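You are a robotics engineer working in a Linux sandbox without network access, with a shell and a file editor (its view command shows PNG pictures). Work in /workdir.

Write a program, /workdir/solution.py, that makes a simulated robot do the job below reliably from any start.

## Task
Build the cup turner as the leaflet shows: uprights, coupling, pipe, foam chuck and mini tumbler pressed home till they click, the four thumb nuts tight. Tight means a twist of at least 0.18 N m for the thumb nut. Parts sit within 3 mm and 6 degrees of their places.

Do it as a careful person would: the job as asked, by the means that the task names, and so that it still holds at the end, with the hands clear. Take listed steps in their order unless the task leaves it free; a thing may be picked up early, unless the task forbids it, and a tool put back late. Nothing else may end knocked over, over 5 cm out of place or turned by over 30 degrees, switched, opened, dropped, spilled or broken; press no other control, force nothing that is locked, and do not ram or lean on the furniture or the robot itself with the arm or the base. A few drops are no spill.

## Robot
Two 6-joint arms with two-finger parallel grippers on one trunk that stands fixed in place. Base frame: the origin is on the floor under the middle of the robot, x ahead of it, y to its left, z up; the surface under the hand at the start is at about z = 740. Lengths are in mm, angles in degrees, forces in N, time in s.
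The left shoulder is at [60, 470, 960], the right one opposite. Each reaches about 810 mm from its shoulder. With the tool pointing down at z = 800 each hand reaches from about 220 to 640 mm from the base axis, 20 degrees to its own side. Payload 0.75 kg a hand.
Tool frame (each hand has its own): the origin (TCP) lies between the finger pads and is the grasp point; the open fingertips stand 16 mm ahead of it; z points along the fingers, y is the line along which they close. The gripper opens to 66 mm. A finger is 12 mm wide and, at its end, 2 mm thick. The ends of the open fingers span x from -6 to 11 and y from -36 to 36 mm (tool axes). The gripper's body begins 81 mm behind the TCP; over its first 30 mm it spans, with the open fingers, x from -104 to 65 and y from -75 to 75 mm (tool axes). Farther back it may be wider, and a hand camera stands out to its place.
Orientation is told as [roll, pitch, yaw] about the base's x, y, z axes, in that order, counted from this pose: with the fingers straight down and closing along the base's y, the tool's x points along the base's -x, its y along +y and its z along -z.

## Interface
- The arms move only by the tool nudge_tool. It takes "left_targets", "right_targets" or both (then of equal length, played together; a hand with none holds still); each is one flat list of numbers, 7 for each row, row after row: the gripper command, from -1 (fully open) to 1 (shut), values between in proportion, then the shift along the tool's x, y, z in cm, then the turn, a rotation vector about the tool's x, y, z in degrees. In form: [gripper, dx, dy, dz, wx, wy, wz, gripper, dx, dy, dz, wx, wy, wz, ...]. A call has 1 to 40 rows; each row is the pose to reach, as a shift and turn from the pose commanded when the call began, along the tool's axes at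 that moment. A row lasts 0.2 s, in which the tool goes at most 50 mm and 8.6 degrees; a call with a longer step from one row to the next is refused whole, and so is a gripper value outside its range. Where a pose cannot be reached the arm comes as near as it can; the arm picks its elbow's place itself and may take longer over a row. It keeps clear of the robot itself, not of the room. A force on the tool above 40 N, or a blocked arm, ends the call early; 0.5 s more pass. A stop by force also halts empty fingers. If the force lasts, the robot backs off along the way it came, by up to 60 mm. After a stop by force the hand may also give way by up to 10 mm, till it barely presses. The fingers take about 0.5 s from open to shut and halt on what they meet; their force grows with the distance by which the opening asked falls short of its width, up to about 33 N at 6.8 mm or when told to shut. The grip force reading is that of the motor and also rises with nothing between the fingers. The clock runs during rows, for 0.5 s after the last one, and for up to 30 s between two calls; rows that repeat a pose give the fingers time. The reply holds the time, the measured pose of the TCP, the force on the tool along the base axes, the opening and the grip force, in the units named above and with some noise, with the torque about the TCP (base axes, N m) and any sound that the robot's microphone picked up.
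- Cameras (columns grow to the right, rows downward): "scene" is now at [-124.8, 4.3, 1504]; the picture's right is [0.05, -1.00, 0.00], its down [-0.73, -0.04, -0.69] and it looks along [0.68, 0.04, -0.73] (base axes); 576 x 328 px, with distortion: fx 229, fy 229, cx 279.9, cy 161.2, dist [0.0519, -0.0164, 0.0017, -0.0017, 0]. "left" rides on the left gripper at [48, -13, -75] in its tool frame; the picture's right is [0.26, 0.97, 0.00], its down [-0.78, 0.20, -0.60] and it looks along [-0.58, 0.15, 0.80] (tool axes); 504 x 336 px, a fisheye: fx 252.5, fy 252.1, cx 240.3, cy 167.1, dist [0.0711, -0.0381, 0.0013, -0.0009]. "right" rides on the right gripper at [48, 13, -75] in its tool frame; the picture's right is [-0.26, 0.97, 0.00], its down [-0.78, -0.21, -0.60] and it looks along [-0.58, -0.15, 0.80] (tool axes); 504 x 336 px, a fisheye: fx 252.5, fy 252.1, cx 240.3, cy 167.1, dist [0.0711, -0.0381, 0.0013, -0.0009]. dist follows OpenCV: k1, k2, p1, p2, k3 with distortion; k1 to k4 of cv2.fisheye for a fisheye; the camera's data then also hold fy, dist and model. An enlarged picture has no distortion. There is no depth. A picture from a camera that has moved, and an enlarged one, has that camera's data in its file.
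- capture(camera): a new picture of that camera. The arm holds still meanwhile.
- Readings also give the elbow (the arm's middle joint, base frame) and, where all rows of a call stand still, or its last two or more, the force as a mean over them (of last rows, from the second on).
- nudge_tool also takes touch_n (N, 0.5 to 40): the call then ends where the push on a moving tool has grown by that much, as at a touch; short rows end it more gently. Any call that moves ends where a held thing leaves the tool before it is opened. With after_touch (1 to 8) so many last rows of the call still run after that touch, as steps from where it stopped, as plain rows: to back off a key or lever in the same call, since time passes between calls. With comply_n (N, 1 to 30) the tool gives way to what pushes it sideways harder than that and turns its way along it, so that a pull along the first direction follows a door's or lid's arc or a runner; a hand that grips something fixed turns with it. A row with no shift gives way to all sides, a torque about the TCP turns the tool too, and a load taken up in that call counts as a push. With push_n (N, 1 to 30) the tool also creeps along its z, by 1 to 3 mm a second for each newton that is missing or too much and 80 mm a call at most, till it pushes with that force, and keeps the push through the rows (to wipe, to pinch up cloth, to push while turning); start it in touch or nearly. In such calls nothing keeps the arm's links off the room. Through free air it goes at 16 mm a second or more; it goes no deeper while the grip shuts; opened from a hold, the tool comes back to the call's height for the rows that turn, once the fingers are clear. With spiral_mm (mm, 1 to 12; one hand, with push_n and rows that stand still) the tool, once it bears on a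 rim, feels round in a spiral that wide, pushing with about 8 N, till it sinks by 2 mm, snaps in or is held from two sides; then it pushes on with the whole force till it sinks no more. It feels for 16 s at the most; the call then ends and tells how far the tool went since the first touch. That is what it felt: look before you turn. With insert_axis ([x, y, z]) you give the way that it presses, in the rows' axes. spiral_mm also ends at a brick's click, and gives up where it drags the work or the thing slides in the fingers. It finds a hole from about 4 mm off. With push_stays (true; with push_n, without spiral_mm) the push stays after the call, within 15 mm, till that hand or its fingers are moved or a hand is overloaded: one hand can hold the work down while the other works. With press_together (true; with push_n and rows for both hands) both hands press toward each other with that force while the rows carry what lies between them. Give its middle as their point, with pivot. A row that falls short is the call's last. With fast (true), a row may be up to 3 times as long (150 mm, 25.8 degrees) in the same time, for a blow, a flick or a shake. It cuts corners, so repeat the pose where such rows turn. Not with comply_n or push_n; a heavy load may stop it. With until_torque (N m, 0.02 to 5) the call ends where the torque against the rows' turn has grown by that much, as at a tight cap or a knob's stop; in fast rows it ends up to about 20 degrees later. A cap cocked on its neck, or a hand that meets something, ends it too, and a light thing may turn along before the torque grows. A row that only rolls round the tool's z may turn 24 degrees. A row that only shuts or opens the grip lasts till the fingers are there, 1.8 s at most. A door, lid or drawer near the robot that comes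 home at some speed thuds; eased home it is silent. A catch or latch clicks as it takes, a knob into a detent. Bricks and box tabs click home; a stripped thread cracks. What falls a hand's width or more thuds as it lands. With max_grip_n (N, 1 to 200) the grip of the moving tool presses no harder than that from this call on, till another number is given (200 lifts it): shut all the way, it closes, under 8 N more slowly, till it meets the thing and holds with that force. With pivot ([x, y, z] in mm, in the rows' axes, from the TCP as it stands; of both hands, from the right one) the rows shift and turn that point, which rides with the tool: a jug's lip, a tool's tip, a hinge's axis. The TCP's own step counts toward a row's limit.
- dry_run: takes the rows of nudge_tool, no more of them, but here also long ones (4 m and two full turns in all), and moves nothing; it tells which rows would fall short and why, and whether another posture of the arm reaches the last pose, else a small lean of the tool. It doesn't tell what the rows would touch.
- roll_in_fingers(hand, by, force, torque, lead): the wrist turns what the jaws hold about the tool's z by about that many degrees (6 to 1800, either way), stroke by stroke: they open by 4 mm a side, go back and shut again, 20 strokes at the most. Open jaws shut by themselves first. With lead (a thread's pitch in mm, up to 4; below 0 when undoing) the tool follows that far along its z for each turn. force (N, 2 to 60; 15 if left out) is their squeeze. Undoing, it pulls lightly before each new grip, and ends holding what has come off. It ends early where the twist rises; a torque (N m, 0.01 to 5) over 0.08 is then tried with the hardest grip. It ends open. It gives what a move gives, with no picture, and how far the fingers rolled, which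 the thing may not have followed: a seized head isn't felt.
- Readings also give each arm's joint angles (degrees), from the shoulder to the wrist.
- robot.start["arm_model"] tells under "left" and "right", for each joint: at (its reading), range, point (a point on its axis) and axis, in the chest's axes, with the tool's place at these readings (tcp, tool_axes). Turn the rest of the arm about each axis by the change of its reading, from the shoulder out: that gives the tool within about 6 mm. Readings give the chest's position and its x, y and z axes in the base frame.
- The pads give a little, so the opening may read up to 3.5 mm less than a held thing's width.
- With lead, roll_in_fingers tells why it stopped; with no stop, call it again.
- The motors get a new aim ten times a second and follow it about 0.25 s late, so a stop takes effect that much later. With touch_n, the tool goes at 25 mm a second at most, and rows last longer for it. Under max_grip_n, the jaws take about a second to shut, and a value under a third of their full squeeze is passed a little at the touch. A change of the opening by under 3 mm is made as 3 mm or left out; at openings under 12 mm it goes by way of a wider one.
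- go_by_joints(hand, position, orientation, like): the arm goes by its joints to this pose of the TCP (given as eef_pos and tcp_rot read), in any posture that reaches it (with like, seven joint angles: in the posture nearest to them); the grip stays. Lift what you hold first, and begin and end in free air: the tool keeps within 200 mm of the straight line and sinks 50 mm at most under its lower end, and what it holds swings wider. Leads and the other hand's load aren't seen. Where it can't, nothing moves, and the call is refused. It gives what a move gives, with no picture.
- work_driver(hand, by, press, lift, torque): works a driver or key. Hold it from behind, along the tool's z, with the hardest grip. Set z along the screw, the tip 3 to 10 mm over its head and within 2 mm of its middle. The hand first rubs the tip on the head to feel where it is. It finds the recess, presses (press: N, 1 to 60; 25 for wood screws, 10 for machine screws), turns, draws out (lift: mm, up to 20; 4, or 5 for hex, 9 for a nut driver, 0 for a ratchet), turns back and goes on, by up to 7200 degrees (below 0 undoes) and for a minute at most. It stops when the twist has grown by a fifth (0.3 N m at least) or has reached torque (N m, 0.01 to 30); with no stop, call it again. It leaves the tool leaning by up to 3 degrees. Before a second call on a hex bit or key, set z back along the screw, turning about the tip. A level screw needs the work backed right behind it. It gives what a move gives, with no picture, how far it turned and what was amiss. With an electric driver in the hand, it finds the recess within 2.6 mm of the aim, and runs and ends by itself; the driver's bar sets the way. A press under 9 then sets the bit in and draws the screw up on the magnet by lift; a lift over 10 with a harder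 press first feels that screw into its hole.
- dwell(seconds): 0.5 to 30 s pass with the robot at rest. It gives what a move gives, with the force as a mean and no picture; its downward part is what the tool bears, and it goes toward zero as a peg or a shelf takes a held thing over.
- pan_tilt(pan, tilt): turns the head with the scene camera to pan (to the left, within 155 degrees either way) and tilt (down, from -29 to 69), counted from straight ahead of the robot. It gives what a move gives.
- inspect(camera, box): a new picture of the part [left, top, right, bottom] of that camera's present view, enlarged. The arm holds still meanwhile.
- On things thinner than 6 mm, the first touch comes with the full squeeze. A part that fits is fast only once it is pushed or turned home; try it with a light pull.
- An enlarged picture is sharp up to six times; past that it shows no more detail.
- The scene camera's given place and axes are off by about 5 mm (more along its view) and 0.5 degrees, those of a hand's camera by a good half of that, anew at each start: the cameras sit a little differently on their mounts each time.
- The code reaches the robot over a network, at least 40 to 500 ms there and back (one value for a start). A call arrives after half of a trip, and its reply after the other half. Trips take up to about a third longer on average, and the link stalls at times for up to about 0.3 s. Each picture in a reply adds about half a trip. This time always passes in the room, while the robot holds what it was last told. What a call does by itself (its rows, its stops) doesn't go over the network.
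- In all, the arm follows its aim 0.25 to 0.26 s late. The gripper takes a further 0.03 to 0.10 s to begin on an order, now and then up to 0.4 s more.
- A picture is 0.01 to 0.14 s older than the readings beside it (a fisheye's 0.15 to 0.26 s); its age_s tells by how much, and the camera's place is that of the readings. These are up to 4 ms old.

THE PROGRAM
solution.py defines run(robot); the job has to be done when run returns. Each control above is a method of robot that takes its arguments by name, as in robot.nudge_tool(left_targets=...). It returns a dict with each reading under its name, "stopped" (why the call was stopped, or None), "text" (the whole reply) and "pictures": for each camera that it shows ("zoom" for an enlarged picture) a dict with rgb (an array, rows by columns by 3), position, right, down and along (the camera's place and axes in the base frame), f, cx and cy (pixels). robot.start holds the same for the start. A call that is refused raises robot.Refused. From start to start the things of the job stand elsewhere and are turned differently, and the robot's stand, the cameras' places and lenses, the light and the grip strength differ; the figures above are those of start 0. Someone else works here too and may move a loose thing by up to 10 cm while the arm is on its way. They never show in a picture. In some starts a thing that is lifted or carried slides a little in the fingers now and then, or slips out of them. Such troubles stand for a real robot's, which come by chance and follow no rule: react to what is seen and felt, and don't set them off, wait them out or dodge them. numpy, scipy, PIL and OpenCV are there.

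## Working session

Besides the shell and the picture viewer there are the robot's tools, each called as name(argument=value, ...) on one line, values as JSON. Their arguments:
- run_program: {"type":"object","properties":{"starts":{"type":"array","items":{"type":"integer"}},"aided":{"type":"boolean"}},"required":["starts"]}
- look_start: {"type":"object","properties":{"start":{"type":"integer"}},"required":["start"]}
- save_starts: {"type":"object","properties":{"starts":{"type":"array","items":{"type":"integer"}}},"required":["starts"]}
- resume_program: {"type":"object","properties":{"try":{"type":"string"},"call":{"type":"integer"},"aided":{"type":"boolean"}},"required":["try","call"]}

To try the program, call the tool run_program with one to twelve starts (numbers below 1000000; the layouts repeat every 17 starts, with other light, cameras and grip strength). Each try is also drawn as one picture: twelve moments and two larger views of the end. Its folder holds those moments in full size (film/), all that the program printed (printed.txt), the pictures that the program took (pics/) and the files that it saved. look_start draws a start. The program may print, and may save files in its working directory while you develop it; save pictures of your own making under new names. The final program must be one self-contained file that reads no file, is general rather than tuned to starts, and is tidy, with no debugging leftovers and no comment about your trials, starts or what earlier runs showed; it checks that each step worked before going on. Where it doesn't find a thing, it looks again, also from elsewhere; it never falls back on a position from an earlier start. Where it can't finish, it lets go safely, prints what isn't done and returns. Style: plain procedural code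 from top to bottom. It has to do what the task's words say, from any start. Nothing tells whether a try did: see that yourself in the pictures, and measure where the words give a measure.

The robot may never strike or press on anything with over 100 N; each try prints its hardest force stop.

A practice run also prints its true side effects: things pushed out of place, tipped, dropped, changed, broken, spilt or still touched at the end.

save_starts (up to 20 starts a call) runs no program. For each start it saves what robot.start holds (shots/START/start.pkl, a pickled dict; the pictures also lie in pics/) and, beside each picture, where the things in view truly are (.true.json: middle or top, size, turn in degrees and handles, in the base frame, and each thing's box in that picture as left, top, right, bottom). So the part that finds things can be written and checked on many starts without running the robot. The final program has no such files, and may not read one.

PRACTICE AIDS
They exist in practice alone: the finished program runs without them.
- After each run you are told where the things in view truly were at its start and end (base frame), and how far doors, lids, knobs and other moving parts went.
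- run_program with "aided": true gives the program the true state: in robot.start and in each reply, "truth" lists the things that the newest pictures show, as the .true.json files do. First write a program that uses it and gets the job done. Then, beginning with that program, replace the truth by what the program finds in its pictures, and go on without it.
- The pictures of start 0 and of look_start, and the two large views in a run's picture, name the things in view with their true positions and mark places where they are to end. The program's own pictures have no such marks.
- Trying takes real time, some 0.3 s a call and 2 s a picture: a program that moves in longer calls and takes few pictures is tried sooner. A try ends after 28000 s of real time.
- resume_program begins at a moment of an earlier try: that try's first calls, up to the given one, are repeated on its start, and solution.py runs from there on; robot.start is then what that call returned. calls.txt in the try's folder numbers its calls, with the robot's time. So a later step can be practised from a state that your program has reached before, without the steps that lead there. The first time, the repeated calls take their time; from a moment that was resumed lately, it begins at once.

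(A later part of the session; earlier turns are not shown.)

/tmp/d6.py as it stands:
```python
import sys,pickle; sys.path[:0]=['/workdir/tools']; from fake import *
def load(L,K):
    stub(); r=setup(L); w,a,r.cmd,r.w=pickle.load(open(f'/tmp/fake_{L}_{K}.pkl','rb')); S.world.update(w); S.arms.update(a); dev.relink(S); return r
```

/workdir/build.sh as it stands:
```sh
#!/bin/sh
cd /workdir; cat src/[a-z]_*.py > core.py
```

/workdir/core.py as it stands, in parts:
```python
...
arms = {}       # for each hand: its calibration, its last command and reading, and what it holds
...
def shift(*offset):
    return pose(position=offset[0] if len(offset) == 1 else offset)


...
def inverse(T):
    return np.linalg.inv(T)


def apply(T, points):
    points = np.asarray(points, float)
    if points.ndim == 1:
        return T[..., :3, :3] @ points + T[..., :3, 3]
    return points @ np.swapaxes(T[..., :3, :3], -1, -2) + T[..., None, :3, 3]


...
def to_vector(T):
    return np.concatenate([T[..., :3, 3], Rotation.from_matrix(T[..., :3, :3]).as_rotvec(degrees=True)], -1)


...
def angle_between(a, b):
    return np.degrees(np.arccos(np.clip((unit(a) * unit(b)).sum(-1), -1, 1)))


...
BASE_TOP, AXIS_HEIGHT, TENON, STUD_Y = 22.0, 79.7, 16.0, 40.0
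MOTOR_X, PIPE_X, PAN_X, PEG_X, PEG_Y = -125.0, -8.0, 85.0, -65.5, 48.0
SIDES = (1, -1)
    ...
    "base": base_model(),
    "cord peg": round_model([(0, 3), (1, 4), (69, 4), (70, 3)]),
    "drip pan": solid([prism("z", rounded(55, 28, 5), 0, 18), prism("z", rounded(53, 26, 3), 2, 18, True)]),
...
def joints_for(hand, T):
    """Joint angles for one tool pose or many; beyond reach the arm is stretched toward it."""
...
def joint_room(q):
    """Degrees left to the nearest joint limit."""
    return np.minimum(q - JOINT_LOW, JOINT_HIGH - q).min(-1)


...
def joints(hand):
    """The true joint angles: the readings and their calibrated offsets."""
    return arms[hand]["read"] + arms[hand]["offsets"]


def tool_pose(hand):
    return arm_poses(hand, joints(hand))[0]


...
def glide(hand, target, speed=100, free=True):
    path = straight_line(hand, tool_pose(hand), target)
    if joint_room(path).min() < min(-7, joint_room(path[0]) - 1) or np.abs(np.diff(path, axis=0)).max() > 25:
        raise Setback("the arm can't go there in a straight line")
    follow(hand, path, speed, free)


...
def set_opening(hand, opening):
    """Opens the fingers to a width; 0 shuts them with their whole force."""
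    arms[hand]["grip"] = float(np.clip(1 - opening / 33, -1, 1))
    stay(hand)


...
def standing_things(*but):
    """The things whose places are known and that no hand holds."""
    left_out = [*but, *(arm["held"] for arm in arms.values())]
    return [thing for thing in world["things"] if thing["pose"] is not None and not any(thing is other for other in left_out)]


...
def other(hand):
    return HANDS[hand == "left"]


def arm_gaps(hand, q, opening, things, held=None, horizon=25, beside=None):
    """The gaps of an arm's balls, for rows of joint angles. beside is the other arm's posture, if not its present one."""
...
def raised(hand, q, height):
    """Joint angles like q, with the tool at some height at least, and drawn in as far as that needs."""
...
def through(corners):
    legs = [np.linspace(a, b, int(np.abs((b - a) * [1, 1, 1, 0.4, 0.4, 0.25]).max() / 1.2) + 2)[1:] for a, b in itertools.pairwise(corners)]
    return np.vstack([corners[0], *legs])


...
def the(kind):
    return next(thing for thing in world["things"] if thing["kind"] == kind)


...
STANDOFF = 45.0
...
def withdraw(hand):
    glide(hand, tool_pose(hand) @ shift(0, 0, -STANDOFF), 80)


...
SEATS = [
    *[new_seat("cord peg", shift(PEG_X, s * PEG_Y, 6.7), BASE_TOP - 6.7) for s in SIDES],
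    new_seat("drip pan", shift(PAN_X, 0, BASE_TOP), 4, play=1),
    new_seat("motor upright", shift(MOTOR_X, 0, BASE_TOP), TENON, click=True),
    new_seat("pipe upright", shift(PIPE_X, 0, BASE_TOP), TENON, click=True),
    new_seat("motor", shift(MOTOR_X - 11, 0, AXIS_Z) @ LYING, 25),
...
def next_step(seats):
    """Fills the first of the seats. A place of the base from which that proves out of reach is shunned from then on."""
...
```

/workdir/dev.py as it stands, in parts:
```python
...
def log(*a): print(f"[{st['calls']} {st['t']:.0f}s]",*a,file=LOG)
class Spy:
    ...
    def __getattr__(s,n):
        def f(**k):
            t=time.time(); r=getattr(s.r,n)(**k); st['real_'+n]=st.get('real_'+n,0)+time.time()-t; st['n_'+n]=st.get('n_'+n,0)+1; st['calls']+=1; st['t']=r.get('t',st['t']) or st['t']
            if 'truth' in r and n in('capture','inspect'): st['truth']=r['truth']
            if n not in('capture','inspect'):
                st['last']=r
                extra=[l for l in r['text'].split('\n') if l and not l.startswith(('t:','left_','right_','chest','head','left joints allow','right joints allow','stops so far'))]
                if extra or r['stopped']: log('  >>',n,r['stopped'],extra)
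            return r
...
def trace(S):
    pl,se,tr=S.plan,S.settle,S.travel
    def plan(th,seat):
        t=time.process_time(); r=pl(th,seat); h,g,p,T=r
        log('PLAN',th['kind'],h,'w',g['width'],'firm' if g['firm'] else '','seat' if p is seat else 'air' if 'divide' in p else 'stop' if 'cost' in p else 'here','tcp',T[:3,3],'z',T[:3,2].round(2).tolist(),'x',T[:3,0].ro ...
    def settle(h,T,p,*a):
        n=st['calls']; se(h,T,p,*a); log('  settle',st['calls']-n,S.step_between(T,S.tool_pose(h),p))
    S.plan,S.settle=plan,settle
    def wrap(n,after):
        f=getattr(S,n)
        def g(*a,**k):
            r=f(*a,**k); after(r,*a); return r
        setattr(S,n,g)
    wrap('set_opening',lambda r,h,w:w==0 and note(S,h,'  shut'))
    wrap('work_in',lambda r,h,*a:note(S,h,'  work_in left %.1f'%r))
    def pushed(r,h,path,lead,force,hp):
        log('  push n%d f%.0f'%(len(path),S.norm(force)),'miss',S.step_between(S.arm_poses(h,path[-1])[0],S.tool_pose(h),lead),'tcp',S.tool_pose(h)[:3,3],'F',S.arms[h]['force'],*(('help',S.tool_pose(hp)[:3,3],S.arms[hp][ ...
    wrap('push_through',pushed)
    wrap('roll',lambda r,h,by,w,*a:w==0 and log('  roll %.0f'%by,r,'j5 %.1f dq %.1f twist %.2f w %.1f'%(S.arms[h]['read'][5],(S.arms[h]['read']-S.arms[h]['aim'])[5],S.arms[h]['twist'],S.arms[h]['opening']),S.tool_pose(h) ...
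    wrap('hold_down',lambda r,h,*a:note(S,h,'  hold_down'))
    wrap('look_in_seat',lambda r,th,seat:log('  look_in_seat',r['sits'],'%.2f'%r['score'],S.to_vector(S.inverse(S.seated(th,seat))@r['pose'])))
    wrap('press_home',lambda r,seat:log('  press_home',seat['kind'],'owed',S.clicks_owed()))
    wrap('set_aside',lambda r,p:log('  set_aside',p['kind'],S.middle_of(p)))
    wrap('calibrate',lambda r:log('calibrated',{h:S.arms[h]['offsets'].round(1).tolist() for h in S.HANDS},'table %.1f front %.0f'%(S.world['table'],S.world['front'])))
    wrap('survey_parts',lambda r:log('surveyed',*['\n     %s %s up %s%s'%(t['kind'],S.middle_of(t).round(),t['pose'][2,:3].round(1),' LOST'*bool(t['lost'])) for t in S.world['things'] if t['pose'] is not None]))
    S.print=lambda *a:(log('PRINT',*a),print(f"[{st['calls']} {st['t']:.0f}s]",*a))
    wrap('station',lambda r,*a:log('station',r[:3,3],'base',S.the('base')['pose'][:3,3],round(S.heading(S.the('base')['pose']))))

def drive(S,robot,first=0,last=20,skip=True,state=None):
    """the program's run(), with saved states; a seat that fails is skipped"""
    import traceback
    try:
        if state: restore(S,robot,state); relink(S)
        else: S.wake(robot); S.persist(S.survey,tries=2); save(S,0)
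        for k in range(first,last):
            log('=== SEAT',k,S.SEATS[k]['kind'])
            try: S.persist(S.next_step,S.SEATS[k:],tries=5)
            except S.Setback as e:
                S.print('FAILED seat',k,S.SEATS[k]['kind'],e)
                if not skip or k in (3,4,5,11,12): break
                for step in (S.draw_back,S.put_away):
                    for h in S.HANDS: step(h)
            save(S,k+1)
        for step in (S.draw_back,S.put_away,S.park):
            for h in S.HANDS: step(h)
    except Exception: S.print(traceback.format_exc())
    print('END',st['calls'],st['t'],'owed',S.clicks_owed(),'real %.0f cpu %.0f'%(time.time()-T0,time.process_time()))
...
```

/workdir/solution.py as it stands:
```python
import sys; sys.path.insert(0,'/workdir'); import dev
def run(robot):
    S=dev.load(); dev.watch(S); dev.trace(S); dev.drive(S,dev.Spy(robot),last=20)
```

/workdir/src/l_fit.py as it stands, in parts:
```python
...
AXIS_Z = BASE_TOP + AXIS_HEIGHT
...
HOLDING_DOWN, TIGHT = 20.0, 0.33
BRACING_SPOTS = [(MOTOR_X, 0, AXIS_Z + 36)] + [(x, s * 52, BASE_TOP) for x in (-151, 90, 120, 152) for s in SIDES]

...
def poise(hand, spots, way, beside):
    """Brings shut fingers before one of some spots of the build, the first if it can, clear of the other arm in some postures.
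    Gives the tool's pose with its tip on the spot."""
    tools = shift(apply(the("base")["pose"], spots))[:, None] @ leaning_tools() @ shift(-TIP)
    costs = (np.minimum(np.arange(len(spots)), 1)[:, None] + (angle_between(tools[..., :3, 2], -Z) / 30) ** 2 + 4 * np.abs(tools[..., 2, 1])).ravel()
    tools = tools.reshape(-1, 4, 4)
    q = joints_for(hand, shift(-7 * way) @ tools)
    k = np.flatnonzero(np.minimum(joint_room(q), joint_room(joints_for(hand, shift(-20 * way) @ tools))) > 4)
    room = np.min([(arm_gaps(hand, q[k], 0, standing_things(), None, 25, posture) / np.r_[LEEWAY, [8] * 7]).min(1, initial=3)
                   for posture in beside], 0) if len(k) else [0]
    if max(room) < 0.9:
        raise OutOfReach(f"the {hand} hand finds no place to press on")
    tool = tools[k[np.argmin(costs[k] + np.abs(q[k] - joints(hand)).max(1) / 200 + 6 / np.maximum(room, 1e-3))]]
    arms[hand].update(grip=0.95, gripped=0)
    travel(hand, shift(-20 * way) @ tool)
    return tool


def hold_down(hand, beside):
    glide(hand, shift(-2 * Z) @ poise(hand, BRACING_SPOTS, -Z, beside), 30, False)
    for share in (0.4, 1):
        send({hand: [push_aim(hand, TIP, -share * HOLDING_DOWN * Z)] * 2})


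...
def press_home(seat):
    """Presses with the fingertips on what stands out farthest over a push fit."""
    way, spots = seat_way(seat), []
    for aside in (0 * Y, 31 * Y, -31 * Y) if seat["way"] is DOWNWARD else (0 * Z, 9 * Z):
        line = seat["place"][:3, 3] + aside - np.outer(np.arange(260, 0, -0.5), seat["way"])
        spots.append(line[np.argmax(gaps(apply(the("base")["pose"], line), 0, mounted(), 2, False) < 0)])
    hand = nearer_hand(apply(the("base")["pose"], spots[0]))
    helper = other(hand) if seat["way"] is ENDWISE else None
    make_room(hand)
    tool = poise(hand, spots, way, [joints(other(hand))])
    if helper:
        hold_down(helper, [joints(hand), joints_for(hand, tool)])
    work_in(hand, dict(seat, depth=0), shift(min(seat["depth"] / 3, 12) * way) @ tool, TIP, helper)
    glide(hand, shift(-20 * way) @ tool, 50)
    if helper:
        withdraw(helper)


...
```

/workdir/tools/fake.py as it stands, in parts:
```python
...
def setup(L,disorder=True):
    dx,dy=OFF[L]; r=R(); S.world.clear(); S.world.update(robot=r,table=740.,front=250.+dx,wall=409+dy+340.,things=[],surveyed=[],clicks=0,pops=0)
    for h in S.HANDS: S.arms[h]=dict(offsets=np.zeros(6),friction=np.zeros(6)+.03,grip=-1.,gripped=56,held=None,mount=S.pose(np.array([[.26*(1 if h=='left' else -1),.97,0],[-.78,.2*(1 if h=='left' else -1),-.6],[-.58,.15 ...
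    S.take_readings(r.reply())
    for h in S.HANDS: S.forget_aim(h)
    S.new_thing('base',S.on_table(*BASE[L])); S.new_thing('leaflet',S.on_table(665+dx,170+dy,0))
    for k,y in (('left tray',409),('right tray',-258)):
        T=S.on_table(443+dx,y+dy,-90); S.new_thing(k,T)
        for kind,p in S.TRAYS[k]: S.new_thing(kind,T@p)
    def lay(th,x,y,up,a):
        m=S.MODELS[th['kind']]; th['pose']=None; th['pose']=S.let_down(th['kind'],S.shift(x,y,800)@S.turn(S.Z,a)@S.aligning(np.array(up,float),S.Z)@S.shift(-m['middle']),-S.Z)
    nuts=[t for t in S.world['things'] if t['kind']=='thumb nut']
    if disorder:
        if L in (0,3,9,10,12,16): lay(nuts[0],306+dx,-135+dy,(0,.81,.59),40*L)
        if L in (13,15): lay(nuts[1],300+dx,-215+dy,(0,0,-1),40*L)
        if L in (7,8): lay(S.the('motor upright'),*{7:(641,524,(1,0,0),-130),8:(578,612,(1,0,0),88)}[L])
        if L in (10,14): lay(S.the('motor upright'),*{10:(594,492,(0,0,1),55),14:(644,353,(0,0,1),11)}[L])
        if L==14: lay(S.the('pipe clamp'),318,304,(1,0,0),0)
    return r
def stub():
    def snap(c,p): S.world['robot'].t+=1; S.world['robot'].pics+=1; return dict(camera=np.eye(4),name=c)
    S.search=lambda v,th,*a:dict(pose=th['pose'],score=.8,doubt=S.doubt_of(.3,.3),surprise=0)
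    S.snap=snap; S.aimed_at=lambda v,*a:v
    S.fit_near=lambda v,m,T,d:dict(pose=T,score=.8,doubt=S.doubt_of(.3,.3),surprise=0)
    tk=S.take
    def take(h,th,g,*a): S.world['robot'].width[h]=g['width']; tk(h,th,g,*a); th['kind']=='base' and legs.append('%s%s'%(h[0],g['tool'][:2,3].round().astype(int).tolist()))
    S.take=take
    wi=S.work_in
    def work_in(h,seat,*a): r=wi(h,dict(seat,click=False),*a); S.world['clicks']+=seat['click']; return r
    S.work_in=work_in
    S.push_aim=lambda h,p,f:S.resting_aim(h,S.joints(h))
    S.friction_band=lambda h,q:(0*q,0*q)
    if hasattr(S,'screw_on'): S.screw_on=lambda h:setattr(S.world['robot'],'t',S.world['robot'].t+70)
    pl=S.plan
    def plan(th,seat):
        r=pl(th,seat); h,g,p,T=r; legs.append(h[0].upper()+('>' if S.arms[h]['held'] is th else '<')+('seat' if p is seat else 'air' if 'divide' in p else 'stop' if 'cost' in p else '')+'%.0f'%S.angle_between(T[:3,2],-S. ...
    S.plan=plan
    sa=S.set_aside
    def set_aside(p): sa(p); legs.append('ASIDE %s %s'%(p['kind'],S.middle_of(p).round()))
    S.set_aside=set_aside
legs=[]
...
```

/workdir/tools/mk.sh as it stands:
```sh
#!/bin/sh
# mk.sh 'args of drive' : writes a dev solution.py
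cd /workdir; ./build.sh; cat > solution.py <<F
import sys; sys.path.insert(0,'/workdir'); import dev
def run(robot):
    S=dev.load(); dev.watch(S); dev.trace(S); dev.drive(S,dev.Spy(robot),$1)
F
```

```bash
cd /workdir; cat > /tmp/e4.py <<'EOF'
import sys; sys.path.insert(0,'/tmp'); from ed import *
sub('src/l_fit.py','''BRACING_SPOTS = [(MOTOR_X, 0, AXIS_Z + 36)] + [(x, s * 52, BASE_TOP) for x in (-151, 90, 120, 152) for s in SIDES]''','''BRACING_SPOTS = {"left": [(MOTOR_X, 0, AXIS_Z + 36), (-151, 52, BASE_TOP), (-151, -52, BASE_TOP)],
                 "right": [(x, s * 52, BASE_TOP) for x in (90, 120, 152) for s in SIDES]}''')
sub('src/l_fit.py','poise(hand, BRACING_SPOTS, -Z','poise(hand, BRACING_SPOTS[hand], -Z')
EOF
python3 /tmp/e4.py; ./build.sh; cd /tmp; cat > /tmp/d7.py <<'EOF'
from d6 import *
r=load(4,12)
po=S.poise
def poise(h,*a):
    T=po(h,*a); print(h,S.apply(S.inverse(S.the('base')['pose'])@T,S.TIP),'z',T[:3,2].round(2),'y',T[:3,1].round(2)); return T
S.poise=poise
S.next_step(S.SEATS[12:])
EOF
python3 d7.py 2>&1 | head -30; grep -n "hold_down" /workdir/runs/035*/log.txt
```

```text
Traceback (most recent call last):
  File "/tmp/d7.py", line 7, in <module>
    S.next_step(S.SEATS[12:])
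    ~~~~~~~~~~~^^^^^^^^^^^^^^
  File "/workdir/core.py", line 2188, in next_step
    mount(seats[0])
    ~~~~~^^^^^^^^^^
  File "/workdir/core.py", line 2090, in mount
    fit_part(thing, seat)
    ~~~~~~~~^^^^^^^^^^^^^
  File "/workdir/core.py", line 2034, in fit_part
    hold_down(helper, joints_for(hand, np.array([tool, before])))
    ~~~~~~~~~^^^^^^^^^^^^^^^^^^^^^^^^^^^^^^^^^^^^^^^^^^^^^^^^^^^^
  File "/workdir/core.py", line 1994, in hold_down
    glide(hand, shift(-2 * Z) @ poise(hand, BRACING_SPOTS[hand], -Z, beside), 30, False)
                                ~~~~~^^^^^^^^^^^^^^^^^^^^^^^^^^^^^^^^^^^^^^^
  File "/tmp/d7.py", line 5, in poise
    T=po(h,*a); print(h,S.apply(S.inverse(S.the('base')['pose'])@T,S.TIP),'z',T[:3,2].round(2),'y',T[:3,1].round(2)); return T
  File "/workdir/core.py", line 1989, in poise
    travel(hand, shift(-20 * way) @ tool)
    ~~~~~~^^^^^^^^^^^^^^^^^^^^^^^^^^^^^^^
  File "/workdir/core.py", line 874, in travel
    raise Setback("no clear way was found")
core.Setback: no clear way was found
/workdir/runs/035_start19/log.txt:536:[529 1107s]   hold_down tcp [ 255.2 -102.   777.4] F [-0.8 -3.9 19.6] M [0.01, -0.11, 0.04] w 1.6 g 0.1
/workdir/runs/035_start19/log.txt:562:[562 1174s]   hold_down tcp [381.8 198.4 777.7] F [ 2.2 -0.2 23.4] M [-0.08, 0.27, -0.03] w 0.1 g 0.0
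/workdir/runs/035_start19/log.txt:900:[995 2178s]   hold_down tcp [323.8 180.1 895.7] F [0.1 0.7 5. ] M [-0.07, 0.02, -0.02] w 1.9 g 0.1
/workdir/runs/035_start24/log.txt:689:[690 1516s]   hold_down tcp [ 370.8 -139.8  776.8] F [-0.3  0.3 16.9] M [0.12, -0.14, 0.03] w 2.2 g 0.6
/workdir/runs/035_start24/log.txt:722:[725 1588s]   hold_down tcp [430.  149.5 889.4] F [ 3.3 -2.3 17.1] M [-0.2, 0.3, -0.16] w 0.0 g 0.1
/workdir/runs/035_start24/log.txt:1046:[1167 2651s]   hold_down tcp [431.6 -16.5 893.7] F [ 3.8 -2.  19.2] M [-0.32, -0.02, 0.02] w 0.4 g 0.1
/workdir/runs/035_start24/log.txt:1069:[1196 2706s]   hold_down tcp [427.7 -17.6 893.7] F [ 4.  -4.3 20.2] M [-0.3, -0.02, 0.01] w 0.4 g 0.0
/workdir/runs/035_start24/log.txt:1117:[1252 2803s]   hold_down tcp [428.6 -17.8 893.6] F [-0.9  3.  16.7] M [-0.34, -0.09, 0.07] w 0.4 g 0.0
/workdir/runs/035_start38/log.txt:679:[827 1584s]   hold_down tcp [ 294.1 -116.9  778.3] F [ 3.4  2.1 21.6] M [0.19, 0.08, 0.04] w 1.8 g 0.2
/workdir/runs/035_start38/log.txt:707:[859 1645s]   hold_down tcp [421.1 184.8 777. ] F [ 2.7  1.  24.6] M [0.02, 0.23, -0.14] w 0.3 g 0.1
/workdir/runs/035_start38/log.txt:1362:[1867 3435s]   hold_down tcp [353.8 151.8 894.1] F [ 4.4 -2.8 23.6] M [0.06, 0.14, 0.02] w 1.8 g 0.6
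/workdir/runs/035_start38/log.txt:1385:[1895 3483s]   hold_down tcp [353.3 151.9 893.9] F [ 3.5 -1.9 26.1] M [0.08, 0.25, -0.03] w 1.8 g 0.9
/workdir/runs/035_start38/log.txt:1428:[1947 3563s]   hold_down tcp [352.2 151.9 893.9] F [ 1.5 -0.3 26.2] M [0.09, 0.16, -0.03] w 1.5 g 0.0
```

```bash
cd /tmp; cat > /tmp/d7.py <<'EOF'
from d6 import *
r=load(4,12)
tr=S.travel
def travel(h,T,*a):
    try: tr(h,T,*a)
    except S.Setback:
        print(h,S.apply(S.inverse(S.the('base')['pose'])@T,S.TIP),T.round(2),S.joints_for(h,T),S.joints(h)); print('gap end',S.arm_gaps(h,S.joints_for(h,T)[None],S.arms[h]['opening'],S.standing_things()).min(), S.arms[h]['opening']); print(S.tool_pose(S.other(h)).round(2))
        there=S.joints_for(h,T); here=S.joints(h)
        for height in (850,900,950,1000,1100):
            p=S.through([here,S.raised(h,there,height),there]); g=S.arm_gaps(h,p,S.arms[h]['opening'],S.standing_things(),None,23); print(height,g.min(1)[-25:].round(),g.min(0).argmin())
        raise
S.travel=travel
S.next_step(S.SEATS[12:])
EOF
python3 d7.py 2>&1 | head -22
```

```text
left [-151.  -52.   42.] [[ -0.   -1.   -0.  306. ]
 [ -0.7   0.   -0.7 198.4]
 [  0.7  -0.   -0.7 791.2]
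 [  0.    0.    0.    1. ]] [-27.9  22.9 136.3 -95.4  38.9 -29.9] [-23.8 -34.3 113.1   0.  101.2 -23.8]
gap end 6.711095960993633 25.0
[[  0.1  -1.    0.2 355.3]
 [ -1.   -0.    0.3  95.8]
 [ -0.2  -0.3  -0.9 865.1]
 [  0.    0.    0.    1. ]]
850 [22. 17. 14. 12. 12. 13. 14.  7.  4.  2. -1.  1.  4.  7.  6.  6.  5.  5.  5.  5.  5.  5.  6.  6.  7.] 5
900 [15. 15. 17. 20. 16.  9.  7.  6.  6.  4.  3.  2.  2.  1.  1.  1.  1.  1.  2.  2.  3.  3.  4.  5.  7.] 5
950 [16. 17. 18. 20. 21. 14.  9.  4.  0. -0.  0. -3. -6. -6. -5. -5. -3. -4. -3. -2. -0.  1.  3.  5.  7.] 5
1000 [ -1.  -1.   0.   2.   5.   7.  10.  13.   9.   2.  -2.  -4.  -3.  -8. -10. -10.  -8.  -6.  -3.  -3.  -3.  -1.   1.   4.   7.] 11
1100 [ -4. -12. -16. -19. -20. -17. -17. -17. -16. -11.  -6.  -0.   2.  -1.  -8.  -8. -10. -11.  -7.  -5.  -5.  -5.  -3.   2.   7.] 20
Traceback (most recent call last):
  File "/tmp/d7.py", line 13, in <module>
    S.next_step(S.SEATS[12:])
    ~~~~~~~~~~~^^^^^^^^^^^^^^
  File "/workdir/core.py", line 2188, in next_step
    mount(seats[0])
    ~~~~~^^^^^^^^^^
  File "/workdir/core.py", line 2090, in mount
```

```bash
cd /workdir; cat > /tmp/e4.py <<'EOF'
import sys; sys.path.insert(0,'/tmp'); from ed import *
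sub('src/l_fit.py','joint_room(joints_for(hand, shift(-20 * way) @ tools))) > 4)','joint_room(joints_for(hand, shift(-12 * way) @ tools @ shift(0, 0, -STANDOFF)))) > 4)')
sub('src/l_fit.py','''    arms[hand].update(grip=0.95, gripped=0)
    travel(hand, shift(-20 * way) @ tool)
''','''    arms[hand]["gripped"] = 0
    set_opening(hand, 1.5)
    travel(hand, shift(-12 * way) @ tool @ shift(0, 0, -STANDOFF))
    glide(hand, shift(-12 * way) @ tool, 60)
''')
sub('src/l_fit.py','''    glide(hand, shift(-20 * way) @ tool, 50)
''','''    glide(hand, shift(-12 * way) @ tool, 50)
    withdraw(hand)
''')
EOF
python3 /tmp/e4.py; ./build.sh; cat >> tools/fake.py <<'EOF'
EOF
python3 - <<'EOF'
s=open('/workdir/tools/fake.py').read()
s=s.replace("    sa=S.set_aside\n","    po=S.poise\n    def poise(h,*a):\n        T=po(h,*a); legs.append('help%s%s/%.0f'%(h[0],S.apply(S.inverse(S.the('base')['pose'])@T,S.TIP).round().astype(int).tolist(),S.angle_between(T[:3,2],-S.Z))); return T\n    S.poise=poise\n    sa=S.set_aside\n")
open('/workdir/tools/fake.py','w').write(s)
EOF
(python3 tools/fake.py 0 1 2 3 4 5 6 7 8 > /tmp/f1.txt 2>&1 & python3 tools/fake.py 9 10 11 12 13 14 15 16 > /tmp/f2.txt 2>&1; wait); cat /tmp/f1.txt /tmp/f2.txt | sed 's/cord peg/peg/g; s/thumb nut/nut/g; s/.*| coupling/coupling/'
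```

```text
coupling L<0 L>seat0 helpr[90, 52, 22]/0 | pipe R<21 R>seat21 helpl[-151, 52, 22]/45 | nut R<0 R>stop0 L<0 L>seat0 | foam chuck R<0 R>seat0 helpl[-125, 0, 138]/0 | tumbler R<0 R>seat0 helpl[-125, 0, 138]/0
coupling L<0 L>seat0 helpr[90, 52, 22]/0 | pipe R<21 R>seat21 helpl[-151, 52, 22]/45 | nut R<15 R>stop15 L<15 L>stop15 L<0 L>seat0 | foam chuck R<0 R>seat0 helpl[-125, 0, 138]/0 | tumbler R<0 R>seat0 helpl[-125, 0, 138]/0
coupling L<0 L>seat0 helpr[90, 52, 22]/0 | pipe R<21 R>seat21 helpl[-151, 52, 22]/45 | nut R<45 R>stop45 L<0 L>seat0 | foam chuck R<0 R>seat0 helpl[-125, 0, 138]/0 | tumbler R<0 R>seat0 helpl[-125, 0, 138]/0
coupling L<0 L>seat0 helpr[90, 52, 22]/0 | pipe R<21 R>seat15 helpl[-151, 52, 22]/45 | foam chuck R<0 R>seat0 helpl[-125, 0, 138]/0 | tumbler R<0 R>seat0 helpl[-125, 0, 138]/0
coupling L<0 L>seat0 helpr[90, 52, 22]/0 | pipe R<21 R>seat21 helpl[-151, -52, 22]/45 | washer L<15 L>seat15 | nut R<15 R>stop15 L<15 L>stop15 L<0 L>seat0 | foam chuck R<0 R>seat0 helpl[-125, 0, 138]/0 | tumbler R<0 R>seat0 helpl[-125, 0, 138]/0
coupling L<0 L>seat0 helpr[90, 52, 22]/15 | pipe R<33 R>air33 L<air15 L>seat0 helpr[152, -52, 22]/0 | nut R<0 R>stop0 L<15 L>stop15 L<0 L>seat0 | nut R<0 R>stop0 L<15 L>stop15 L<0 L>seat0 | foam chuck R<15 R>seat15 helpl[-125, 0, 138]/0 | tumbler R<15 R>seat15 helpl[-125, 0, 138]/0
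coupling L<0 L>seat0 helpr[90, 52, 22]/0 | pipe R<15 R>seat15 helpl[-151, 52, 22]/30 | foam chuck R<0 R>seat0 helpl[-125, 0, 138]/0 | tumbler R<0 R>seat0 helpl[-125, 0, 138]/0
coupling L<0 L>seat0 helpr[90, 52, 22]/0 | pipe R<33 R>seat30 helpl[-125, 0, 138]/45 | washer L<15 L>seat15 | washer L<15 L>seat15 | BASE [412. -68.] | nut l[-125, -3] R<0 R>seat0 | foam chuck R<0 R>seat0 helpl[-125, 0, 138]/0 | tumbler R<0 R>seat0 helpl[-125, 0, 138]/0
coupling L<0 L>seat0 helpr[90, 52, 22]/0 | pipe R<33 R>seat30 helpl[-125, 0, 138]/45 | nut R<15 R>stop15 L<15 L>stop15 L<0 L>seat0 | nut R<15 R>stop15 L<15 L>stop15 L<0 L>seat0 | foam chuck R<0 R>seat0 helpl[-125, 0, 138]/0 | tumbler R<0 R>seat0 helpl[-125, 0, 138]/0
coupling L<0 L>seat0 helpr[90, 52, 22]/0 | pipe R<21 R>seat15 helpl[-151, 52, 22]/45 | foam chuck R<0 R>seat0 helpl[-125, 0, 138]/0 | tumbler R<0 R>seat0 helpl[-125, 0, 138]/0
coupling L<0 L>seat0 helpr[90, 52, 22]/0 | pipe R<21 R>seat21 helpl[-151, 52, 22]/45 | nut R<45 R>stop45 L<0 L>seat0 | foam chuck R<0 R>seat0 helpl[-125, 0, 138]/0 | tumbler R<0 R>seat0 helpl[-125, 0, 138]/0
coupling L<0 L>seat0 helpr[90, 52, 22]/15 | pipe R<33 R>air33 L<air15 L>seat0 helpr[152, -52, 22]/0 | nut R<0 R>stop0 L<15 L>stop15 L<0 L>seat0 | nut R<0 R>stop0 L<15 L>stop15 L<0 L>seat0 | foam chuck R<15 R>seat15 helpl[-125, 0, 138]/0 | tumbler R<15 R>seat15 helpl[-125, 0, 138]/0
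coupling L<0 L>seat0 helpr[90, 52, 22]/0 | pipe R<33 R>seat30 helpl[-125, 0, 138]/45 | nut R<15 R>stop15 L<15 L>stop15 L<0 L>seat0 | nut R<15 R>stop15 L<15 L>stop15 L<0 L>seat0 | foam chuck R<0 R>seat0 helpl[-125, 0, 138]/0 | tumbler R<0 R>seat0 helpl[-125, 0, 138]/0
coupling L<0 L>seat0 helpr[152, -52, 22]/0 | pipe ASIDE tumbler [ 461. -380.  767.] R<41 R>air33 L<air15 L>seat0 helpr[152, -52, 22]/0 | nut R<15 R>stop15 L<0 L>seat0 | BASE [462.  82.] | nut l[-125, 3] R<0 R>stop0 L<15 L>stop15 L<0 L>seat0 | foam chuck R<33 R>stop30 R<15 R>seat21 helpl[-125, 0, 138]/0 | tumbler R<0 R>seat15 helpl[-125, 0, 138]/0
coupling L<0 L>seat0 helpr[90, 52, 22]/0 | pipe R<15 R>seat15 helpl[-151, 52, 22]/45 | pipe clamp L<30 L>stop60 L<45 L>seat45 | washer L<15 L>seat15 | foam chuck R<0 R>seat0 helpl[-125, 0, 138]/0 | tumbler R<0 R>seat0 helpl[-125, 0, 138]/0
coupling L<0 L>seat0 helpr[90, 52, 22]/0 | pipe R<21 R>seat21 helpl[-151, 52, 22]/45 | nut R<15 R>stop15 L<15 L>stop15 L<0 L>seat0 | foam chuck R<0 R>seat0 helpl[-125, 0, 138]/0 | tumbler R<0 R>seat0 helpl[-125, 0, 138]/0
coupling L<0 L>seat0 helpr[90, 52, 22]/0 | pipe R<21 R>seat21 helpl[-151, -52, 22]/45 | washer L<15 L>seat15 | nut R<15 R>stop15 L<15 L>stop15 L<0 L>seat0 | foam chuck R<0 R>seat0 helpl[-125, 0, 138]/0 | tumbler R<0 R>seat0 helpl[-125, 0, 138]/0
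```

```bash
cd /workdir; cat > /tmp/e5.py <<'EOF'
import sys; sys.path.insert(0,'/tmp'); from ed import *
sub('dev.py',"if extra or r['stopped']: log('  >>',n,r['stopped'],extra)","if extra or r['stopped']: log('  >>',n,r['stopped'],extra,*([(h,r[h+'_eef_pos'],r[h+'_force'],r[h+'_gripper_width']) for h in ('left','right') if h+'_targets' in k] if r['stopped'] else ()))\n                if st['t']>st.get('cap',2700): raise RuntimeError('time cap')")
sub('dev.py',"tries=5)","tries=4)")
sub('dev.py',"    wrap('hold_down'","    wrap('fit_held',lambda r,h,v:log('  held seen',r,S.to_vector(S.arms[h]['held']['in hand']@S.arms[h]['held']['grip']['tool'])))\n    wrap('hold_down'")
EOF
python3 /tmp/e5.py; tools/mk.sh 'last=20'
```

```text
(no output)
```

run_program(starts=[17,25,26,31])

```text
start 17: the program ran to its end; ended at 1550 s after 815 calls; force stops 0; side effects: none; picture: runs/036_start17/film.png
truly, at the start (base frame, mm): turner base middle [481.0, 73.0, 753.0], turned -114.0 degrees; motor clamp middle [389.0, 530.0, 764.0], turned -31.0 degrees; thick washer middle [307.0, 497.0, 760.0], turned 91.0 degrees; thick washer middle [308.0, 443.0, 760.0], turned 91.0 degrees; pipe clamp middle [401.0, 426.0, 760.0], turned -89.0 degrees; thick washer middle [310.0, 389.0, 760.0], turned 91.0 degrees; thick washer middle [311.0, 335.0, 760.0], turned 91.0 degrees; gear motor middle [523.0, 352.0, 777.0], turned -180.0 degrees; drip pan middle [406.0, -211.0, 758.0], turned -95.0 degrees; cord peg middle [397.0, -317.0, 786.0], turned 85.0 degrees; cord peg middle [393.0, -353.0, 786.0], turned 85.0 degrees; motor upright middle [519.0, 501.0, 823.0], turned -89.0 degrees; thumb nut middle [340.0, -174.0, 762.0], turned 85.0 degrees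; thumb nut middle [306.0, -130.0, 749.0], turned 86.0 degrees; pipe upright middle [521.0, 429.0, 816.0], turned -89.0 degrees; thumb nut middle [330.0, -282.0, 762.0], turned 85.0 degrees
truly, at the end (base frame, mm): turner base middle [288.0, 69.0, 753.0], turned -103.0 degrees; motor clamp middle [315.0, 191.0, 859.0], turned -103.0 degrees; thick washer middle [354.0, 183.0, 879.0], turned 78.0 degrees; thick washer middle [277.0, 199.0, 879.0], turned 77.0 degrees; pipe clamp middle [289.0, 77.0, 852.0], turned -103.0 degrees; thick washer middle [328.0, 68.0, 865.0], turned -14.0 degrees; thick washer middle [251.0, 86.0, 865.0], turned 75.0 degrees; gear motor middle [313.0, 181.0, 840.0], turned -13.0 degrees; drip pan middle [270.0, -14.0, 770.0], turned -102.0 degrees; cord peg middle [350.0, 123.0, 781.0], turned 167.0 degrees; cord peg middle [255.0, 144.0, 781.0], turned -177.0 degrees; motor upright middle [315.0, 191.0, 820.0], turned -102.0 degrees; thumb nut middle [355.0, 182.0, 888.0], turned 63.0 degrees; thumb nut middle [276.0, 200.0, 888.0], turned -56.0 degrees; pipe upright middle [290.0, 77.0, 813.0], turned -103.0 degrees; thumb nut middle [206.0, -38.0, 769.0], turned 50.0 degrees
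[53 100s] Setback: the base is not where it was.
[343 584s] Setback: the thumb nut is not home.
[362 617s] Setback: the thumb nut is not home.
[381 653s] Setback: the thumb nut is not home.
[400 687s] Setback: the thumb nut is not home.
[400 687s] FAILED seat 9 thumb nut it failed 4 times
[463 852s] Setback: the thumb nut is not home.
[482 889s] Setback: the thumb nut is not home.
[501 925s] Setback: the thumb nut is not home.
[521 961s] Setback: the thumb nut is not home.
[521 961s] FAILED seat 10 thumb nut it failed 4 times
[668 1236s] Setback: the thumb nut was not reached, as something is in the hand's way.
[753 1454s] Setback: the thumb nut is not home.
[773 1489s] Setback: the thumb nut is not home.
[788 1514s] Setback: no hand reaches the base.
[791 1521s] Setback: no hand reaches the base.
[793 1523s] Setback: no hand reaches the base.
[795 1526s] Setback: no hand reaches the base.
[795 1526s] FAILED seat 17 thumb nut it failed 4 times
[797 1528s] Setback: no hand reaches the base.
[799 1531s] Setback: no hand reaches the base.
[801 1533s] Setback: no hand reaches the base.
[803 1535s] Setback: no hand reaches the base.
[803 1535s] FAILED seat 18 foam chuck it failed 4 times
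[805 1538s] Setback: no hand reaches the base.
[807 1540s] Setback: no hand reaches the base.
[809 1543s] Setback: no hand reaches the base.
[811 1545s] Setback: no hand reaches the base.
[811 1545s] FAILED seat 19 tumbler it failed 4 times
END 815 1549.5 owed 0 real 1949 cpu 269

start 25: the program ran to its end; ended at 325 s after 193 calls; force stops 0; side effects: none; picture: runs/036_start25/film.png
truly, at the start (base frame, mm): turner base middle [483.0, 56.0, 753.0], turned -151.0 degrees; motor clamp middle [439.0, 528.0, 764.0], turned 140.0 degrees; thick washer middle [373.0, 491.0, 760.0], turned 90.0 degrees; thick washer middle [373.0, 437.0, 760.0], turned 90.0 degrees; pipe clamp middle [454.0, 434.0, 760.0], turned 104.0 degrees; thick washer middle [373.0, 383.0, 760.0], turned 90.0 degrees; thick washer middle [373.0, 329.0, 760.0], turned 90.0 degrees; gear motor middle [585.0, 341.0, 777.0], turned 1.0 degrees; drip pan middle [455.0, -212.0, 758.0], turned -90.0 degrees; cord peg middle [456.0, -318.0, 786.0], turned 90.0 degrees; cord peg middle [456.0, -354.0, 786.0], turned 90.0 degrees; motor upright middle [578.0, 612.0, 756.0], turned 88.0 degrees; thumb nut middle [343.0, -192.0, 749.0], turned 31.0 degrees; thumb nut middle [361.0, -247.0, 757.0], turned 134.0 degrees; pipe upright middle [585.0, 418.0, 816.0], turned -90.0 degrees; thumb nut middle [392.0, -302.0, 759.0], turned -89.0 degrees
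truly, at the end (base frame, mm): turner base middle [358.0, 40.0, 753.0], turned -90.0 degrees; motor clamp middle [439.0, 528.0, 764.0], turned 140.0 degrees; thick washer middle [373.0, 491.0, 760.0], turned 90.0 degrees; thick washer middle [373.0, 437.0, 760.0], turned 90.0 degrees; pipe clamp middle [454.0, 434.0, 760.0], turned 104.0 degrees; thick washer middle [373.0, 383.0, 760.0], turned 90.0 degrees; thick washer middle [373.0, 329.0, 760.0], turned 90.0 degrees; gear motor middle [585.0, 341.0, 777.0], turned 1.0 degrees; drip pan middle [358.0, -44.0, 770.0], turned -91.0 degrees; cord peg middle [406.0, 106.0, 781.0], turned 180.0 degrees; cord peg middle [310.0, 107.0, 781.0], turned 89.0 degrees; motor upright middle [581.0, 593.0, 758.0], turned -90.0 degrees; thumb nut middle [343.0, -192.0, 749.0], turned 31.0 degrees; thumb nut middle [361.0, -247.0, 757.0], turned 134.0 degrees; pipe upright middle [585.0, 418.0, 816.0], turned -90.0 degrees; thumb nut middle [392.0, -302.0, 759.0], turned -89.0 degrees
[144 250s] Setback: the move was stopped: stopped in row 5 (left hand): the held thing left the tool; the commanded pose is now the measured one.
[160 272s] Setback: the motor upright is not where it was.
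[175 295s] Setback: the motor upright is not where it was.
[190 317s] Setback: the motor upright is not where it was.
[190 317s] FAILED seat 3 motor upright it failed 4 times
END 193 324.6 owed 0 real 413 cpu 89

start 26: the program ran to its end; ended at 1536 s after 872 calls; force stops 0; side effects: none; picture: runs/036_start26/film.png
truly, at the start (base frame, mm): turner base middle [481.0, 89.0, 753.0], turned -15.0 degrees; motor clamp middle [428.0, 478.0, 764.0], turned -29.0 degrees; thick washer middle [323.0, 441.0, 760.0], turned 90.0 degrees; thick washer middle [323.0, 387.0, 760.0], turned 90.0 degrees; pipe clamp middle [415.0, 368.0, 760.0], turned -90.0 degrees; thick washer middle [323.0, 333.0, 760.0], turned 90.0 degrees; thick washer middle [323.0, 279.0, 760.0], turned 90.0 degrees; gear motor middle [535.0, 291.0, 777.0], turned 179.0 degrees; drip pan middle [424.0, -253.0, 758.0], turned -94.0 degrees; cord peg middle [416.0, -358.0, 786.0], turned 86.0 degrees; cord peg middle [414.0, -394.0, 786.0], turned 86.0 degrees; motor upright middle [535.0, 440.0, 823.0], turned -90.0 degrees; thumb nut middle [317.0, -182.0, 751.0], turned -63.0 degrees; thumb nut middle [313.0, -269.0, 753.0], turned 61.0 degrees; pipe upright middle [535.0, 368.0, 816.0], turned -90.0 degrees; thumb nut middle [303.0, -352.0, 754.0], turned -15.0 degrees
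truly, at the end (base frame, mm): turner base middle [303.0, 12.0, 753.0], turned -95.0 degrees; motor clamp middle [314.0, 137.0, 859.0], turned -96.0 degrees; thick washer middle [354.0, 133.0, 879.0], turned 92.0 degrees; thick washer middle [275.0, 140.0, 879.0], turned 98.0 degrees; pipe clamp middle [304.0, 20.0, 852.0], turned -95.0 degrees; thick washer middle [343.0, 17.0, 865.0], turned 129.0 degrees; thick washer middle [264.0, 24.0, 865.0], turned 99.0 degrees; gear motor middle [313.0, 127.0, 840.0], turned -5.0 degrees; drip pan middle [296.0, -73.0, 770.0], turned -95.0 degrees; cord peg middle [357.0, 73.0, 781.0], turned 176.0 degrees; cord peg middle [262.0, 82.0, 781.0], turned 174.0 degrees; motor upright middle [314.0, 137.0, 820.0], turned -95.0 degrees; thumb nut middle [317.0, -182.0, 751.0], turned -63.0 degrees; thumb nut middle [354.0, 133.0, 888.0], turned -109.0 degrees; pipe upright middle [304.0, 20.0, 813.0], turned -95.0 degrees; thumb nut middle [303.0, -352.0, 754.0], turned -15.0 degrees
[404 682s] Setback: the thumb nut is not home.
[426 721s] Setback: the thumb nut is not home.
[445 758s] Setback: the thumb nut is not home.
[465 794s] Setback: the thumb nut is not home.
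[465 794s] FAILED seat 9 thumb nut it failed 4 times
[549 992s] Setback: the thumb nut is not home.
[573 1032s] Setback: the thumb nut is not home.
[596 1070s] Setback: the thumb nut is not home.
[616 1106s] Setback: the thumb nut is not home.
[616 1106s] FAILED seat 10 thumb nut it failed 4 times
[773 1362s] Setback: no grip on the thumb nut leads to its place.
[776 1379s] Setback: no hand reaches the base.
[778 1381s] Setback: no hand reaches the base.
[780 1383s] Setback: no hand reaches the base.
[780 1383s] FAILED seat 16 thumb nut it failed 4 times
[782 1386s] Setback: no grip on the thumb nut leads to its place.
[784 1398s] Setback: no hand reaches the base.
[786 1401s] Setback: no hand reaches the base.
[788 1403s] Setback: no hand reaches the base.
[788 1403s] FAILED seat 17 thumb nut it failed 4 times
END 872 1536.0 owed 0 real 1948 cpu 245

start 31: the program ran to its end; ended at 1875 s after 1010 calls; force stops 0; side effects: none; picture: runs/036_start31/film.png
truly, at the start (base frame, mm): turner base middle [562.0, -108.0, 753.0], turned -90.0 degrees; motor clamp middle [457.0, 385.0, 764.0], turned -141.0 degrees; thick washer middle [373.0, 341.0, 760.0], turned 90.0 degrees; thick washer middle [373.0, 287.0, 760.0], turned 90.0 degrees; pipe clamp middle [318.0, 304.0, 750.0], turned -1.0 degrees; thick washer middle [373.0, 233.0, 760.0], turned 90.0 degrees; thick washer middle [373.0, 179.0, 760.0], turned 90.0 degrees; gear motor middle [585.0, 191.0, 777.0], turned 179.0 degrees; drip pan middle [462.0, -365.0, 758.0], turned -92.0 degrees; cord peg middle [458.0, -471.0, 786.0], turned 88.0 degrees; cord peg middle [457.0, -507.0, 786.0], turned 88.0 degrees; motor upright middle [644.0, 353.0, 823.0], turned 11.0 degrees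; thumb nut middle [363.0, -287.0, 749.0], turned -59.0 degrees; thumb nut middle [392.0, -385.0, 762.0], turned 88.0 degrees; pipe upright middle [585.0, 268.0, 816.0], turned -90.0 degrees; thumb nut middle [372.0, -443.0, 758.0], turned -134.0 degrees
truly, at the end (base frame, mm): turner base middle [348.0, -31.0, 753.0], turned -95.0 degrees; motor clamp middle [360.0, 93.0, 859.0], turned 84.0 degrees; thick washer middle [399.0, 89.0, 879.0], turned 100.0 degrees; thick washer middle [320.0, 97.0, 879.0], turned 88.0 degrees; pipe clamp middle [349.0, -22.0, 852.0], turned 84.0 degrees; thick washer middle [388.0, -27.0, 865.0], turned -17.0 degrees; thick washer middle [310.0, -20.0, 864.0], turned 102.0 degrees; gear motor middle [359.0, 84.0, 841.0], turned 175.0 degrees; drip pan middle [341.0, -116.0, 770.0], turned -95.0 degrees; cord peg middle [402.0, 30.0, 781.0], turned 116.0 degrees; cord peg middle [307.0, 39.0, 781.0], turned 143.0 degrees; motor upright middle [360.0, 93.0, 820.0], turned 85.0 degrees; thumb nut middle [309.0, -20.0, 874.0], turned -49.0 degrees; thumb nut middle [320.0, 97.0, 888.0], turned 70.0 degrees; pipe upright middle [349.0, -23.0, 813.0], turned -95.0 degrees; thumb nut middle [389.0, -27.0, 874.0], turned -174.0 degrees
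[195 324s] Setback: the pipe upright did not go in.
[383 652s] Setback: the base is not where it was.
[399 676s] Setback: the thumb nut is not home.
[420 714s] Setback: the thumb nut is not home.
[440 753s] Setback: the thumb nut is not home.
[440 753s] FAILED seat 9 thumb nut it failed 4 times
[523 950s] Setback: the thumb nut is not home.
[543 987s] Setback: the thumb nut is not home.
[563 1022s] Setback: the thumb nut is not home.
[584 1060s] Setback: the thumb nut is not home.
[584 1060s] FAILED seat 10 thumb nut it failed 4 times
[655 1195s] Setback: the pipe clamp is not where it was.
[789 1462s] Setback: the thumb nut is not home.
[809 1496s] Setback: the thumb nut is not home.
[870 1640s] Setback: the thumb nut is not home.
[891 1678s] Setback: the thumb nut is not home.
[913 1714s] Setback: the thumb nut is not home.
[935 1748s] Setback: the thumb nut is not home.
[935 1748s] FAILED seat 17 thumb nut it failed 4 times
END 1010 1875.5 owed 0 real 2545 cpu 324
```

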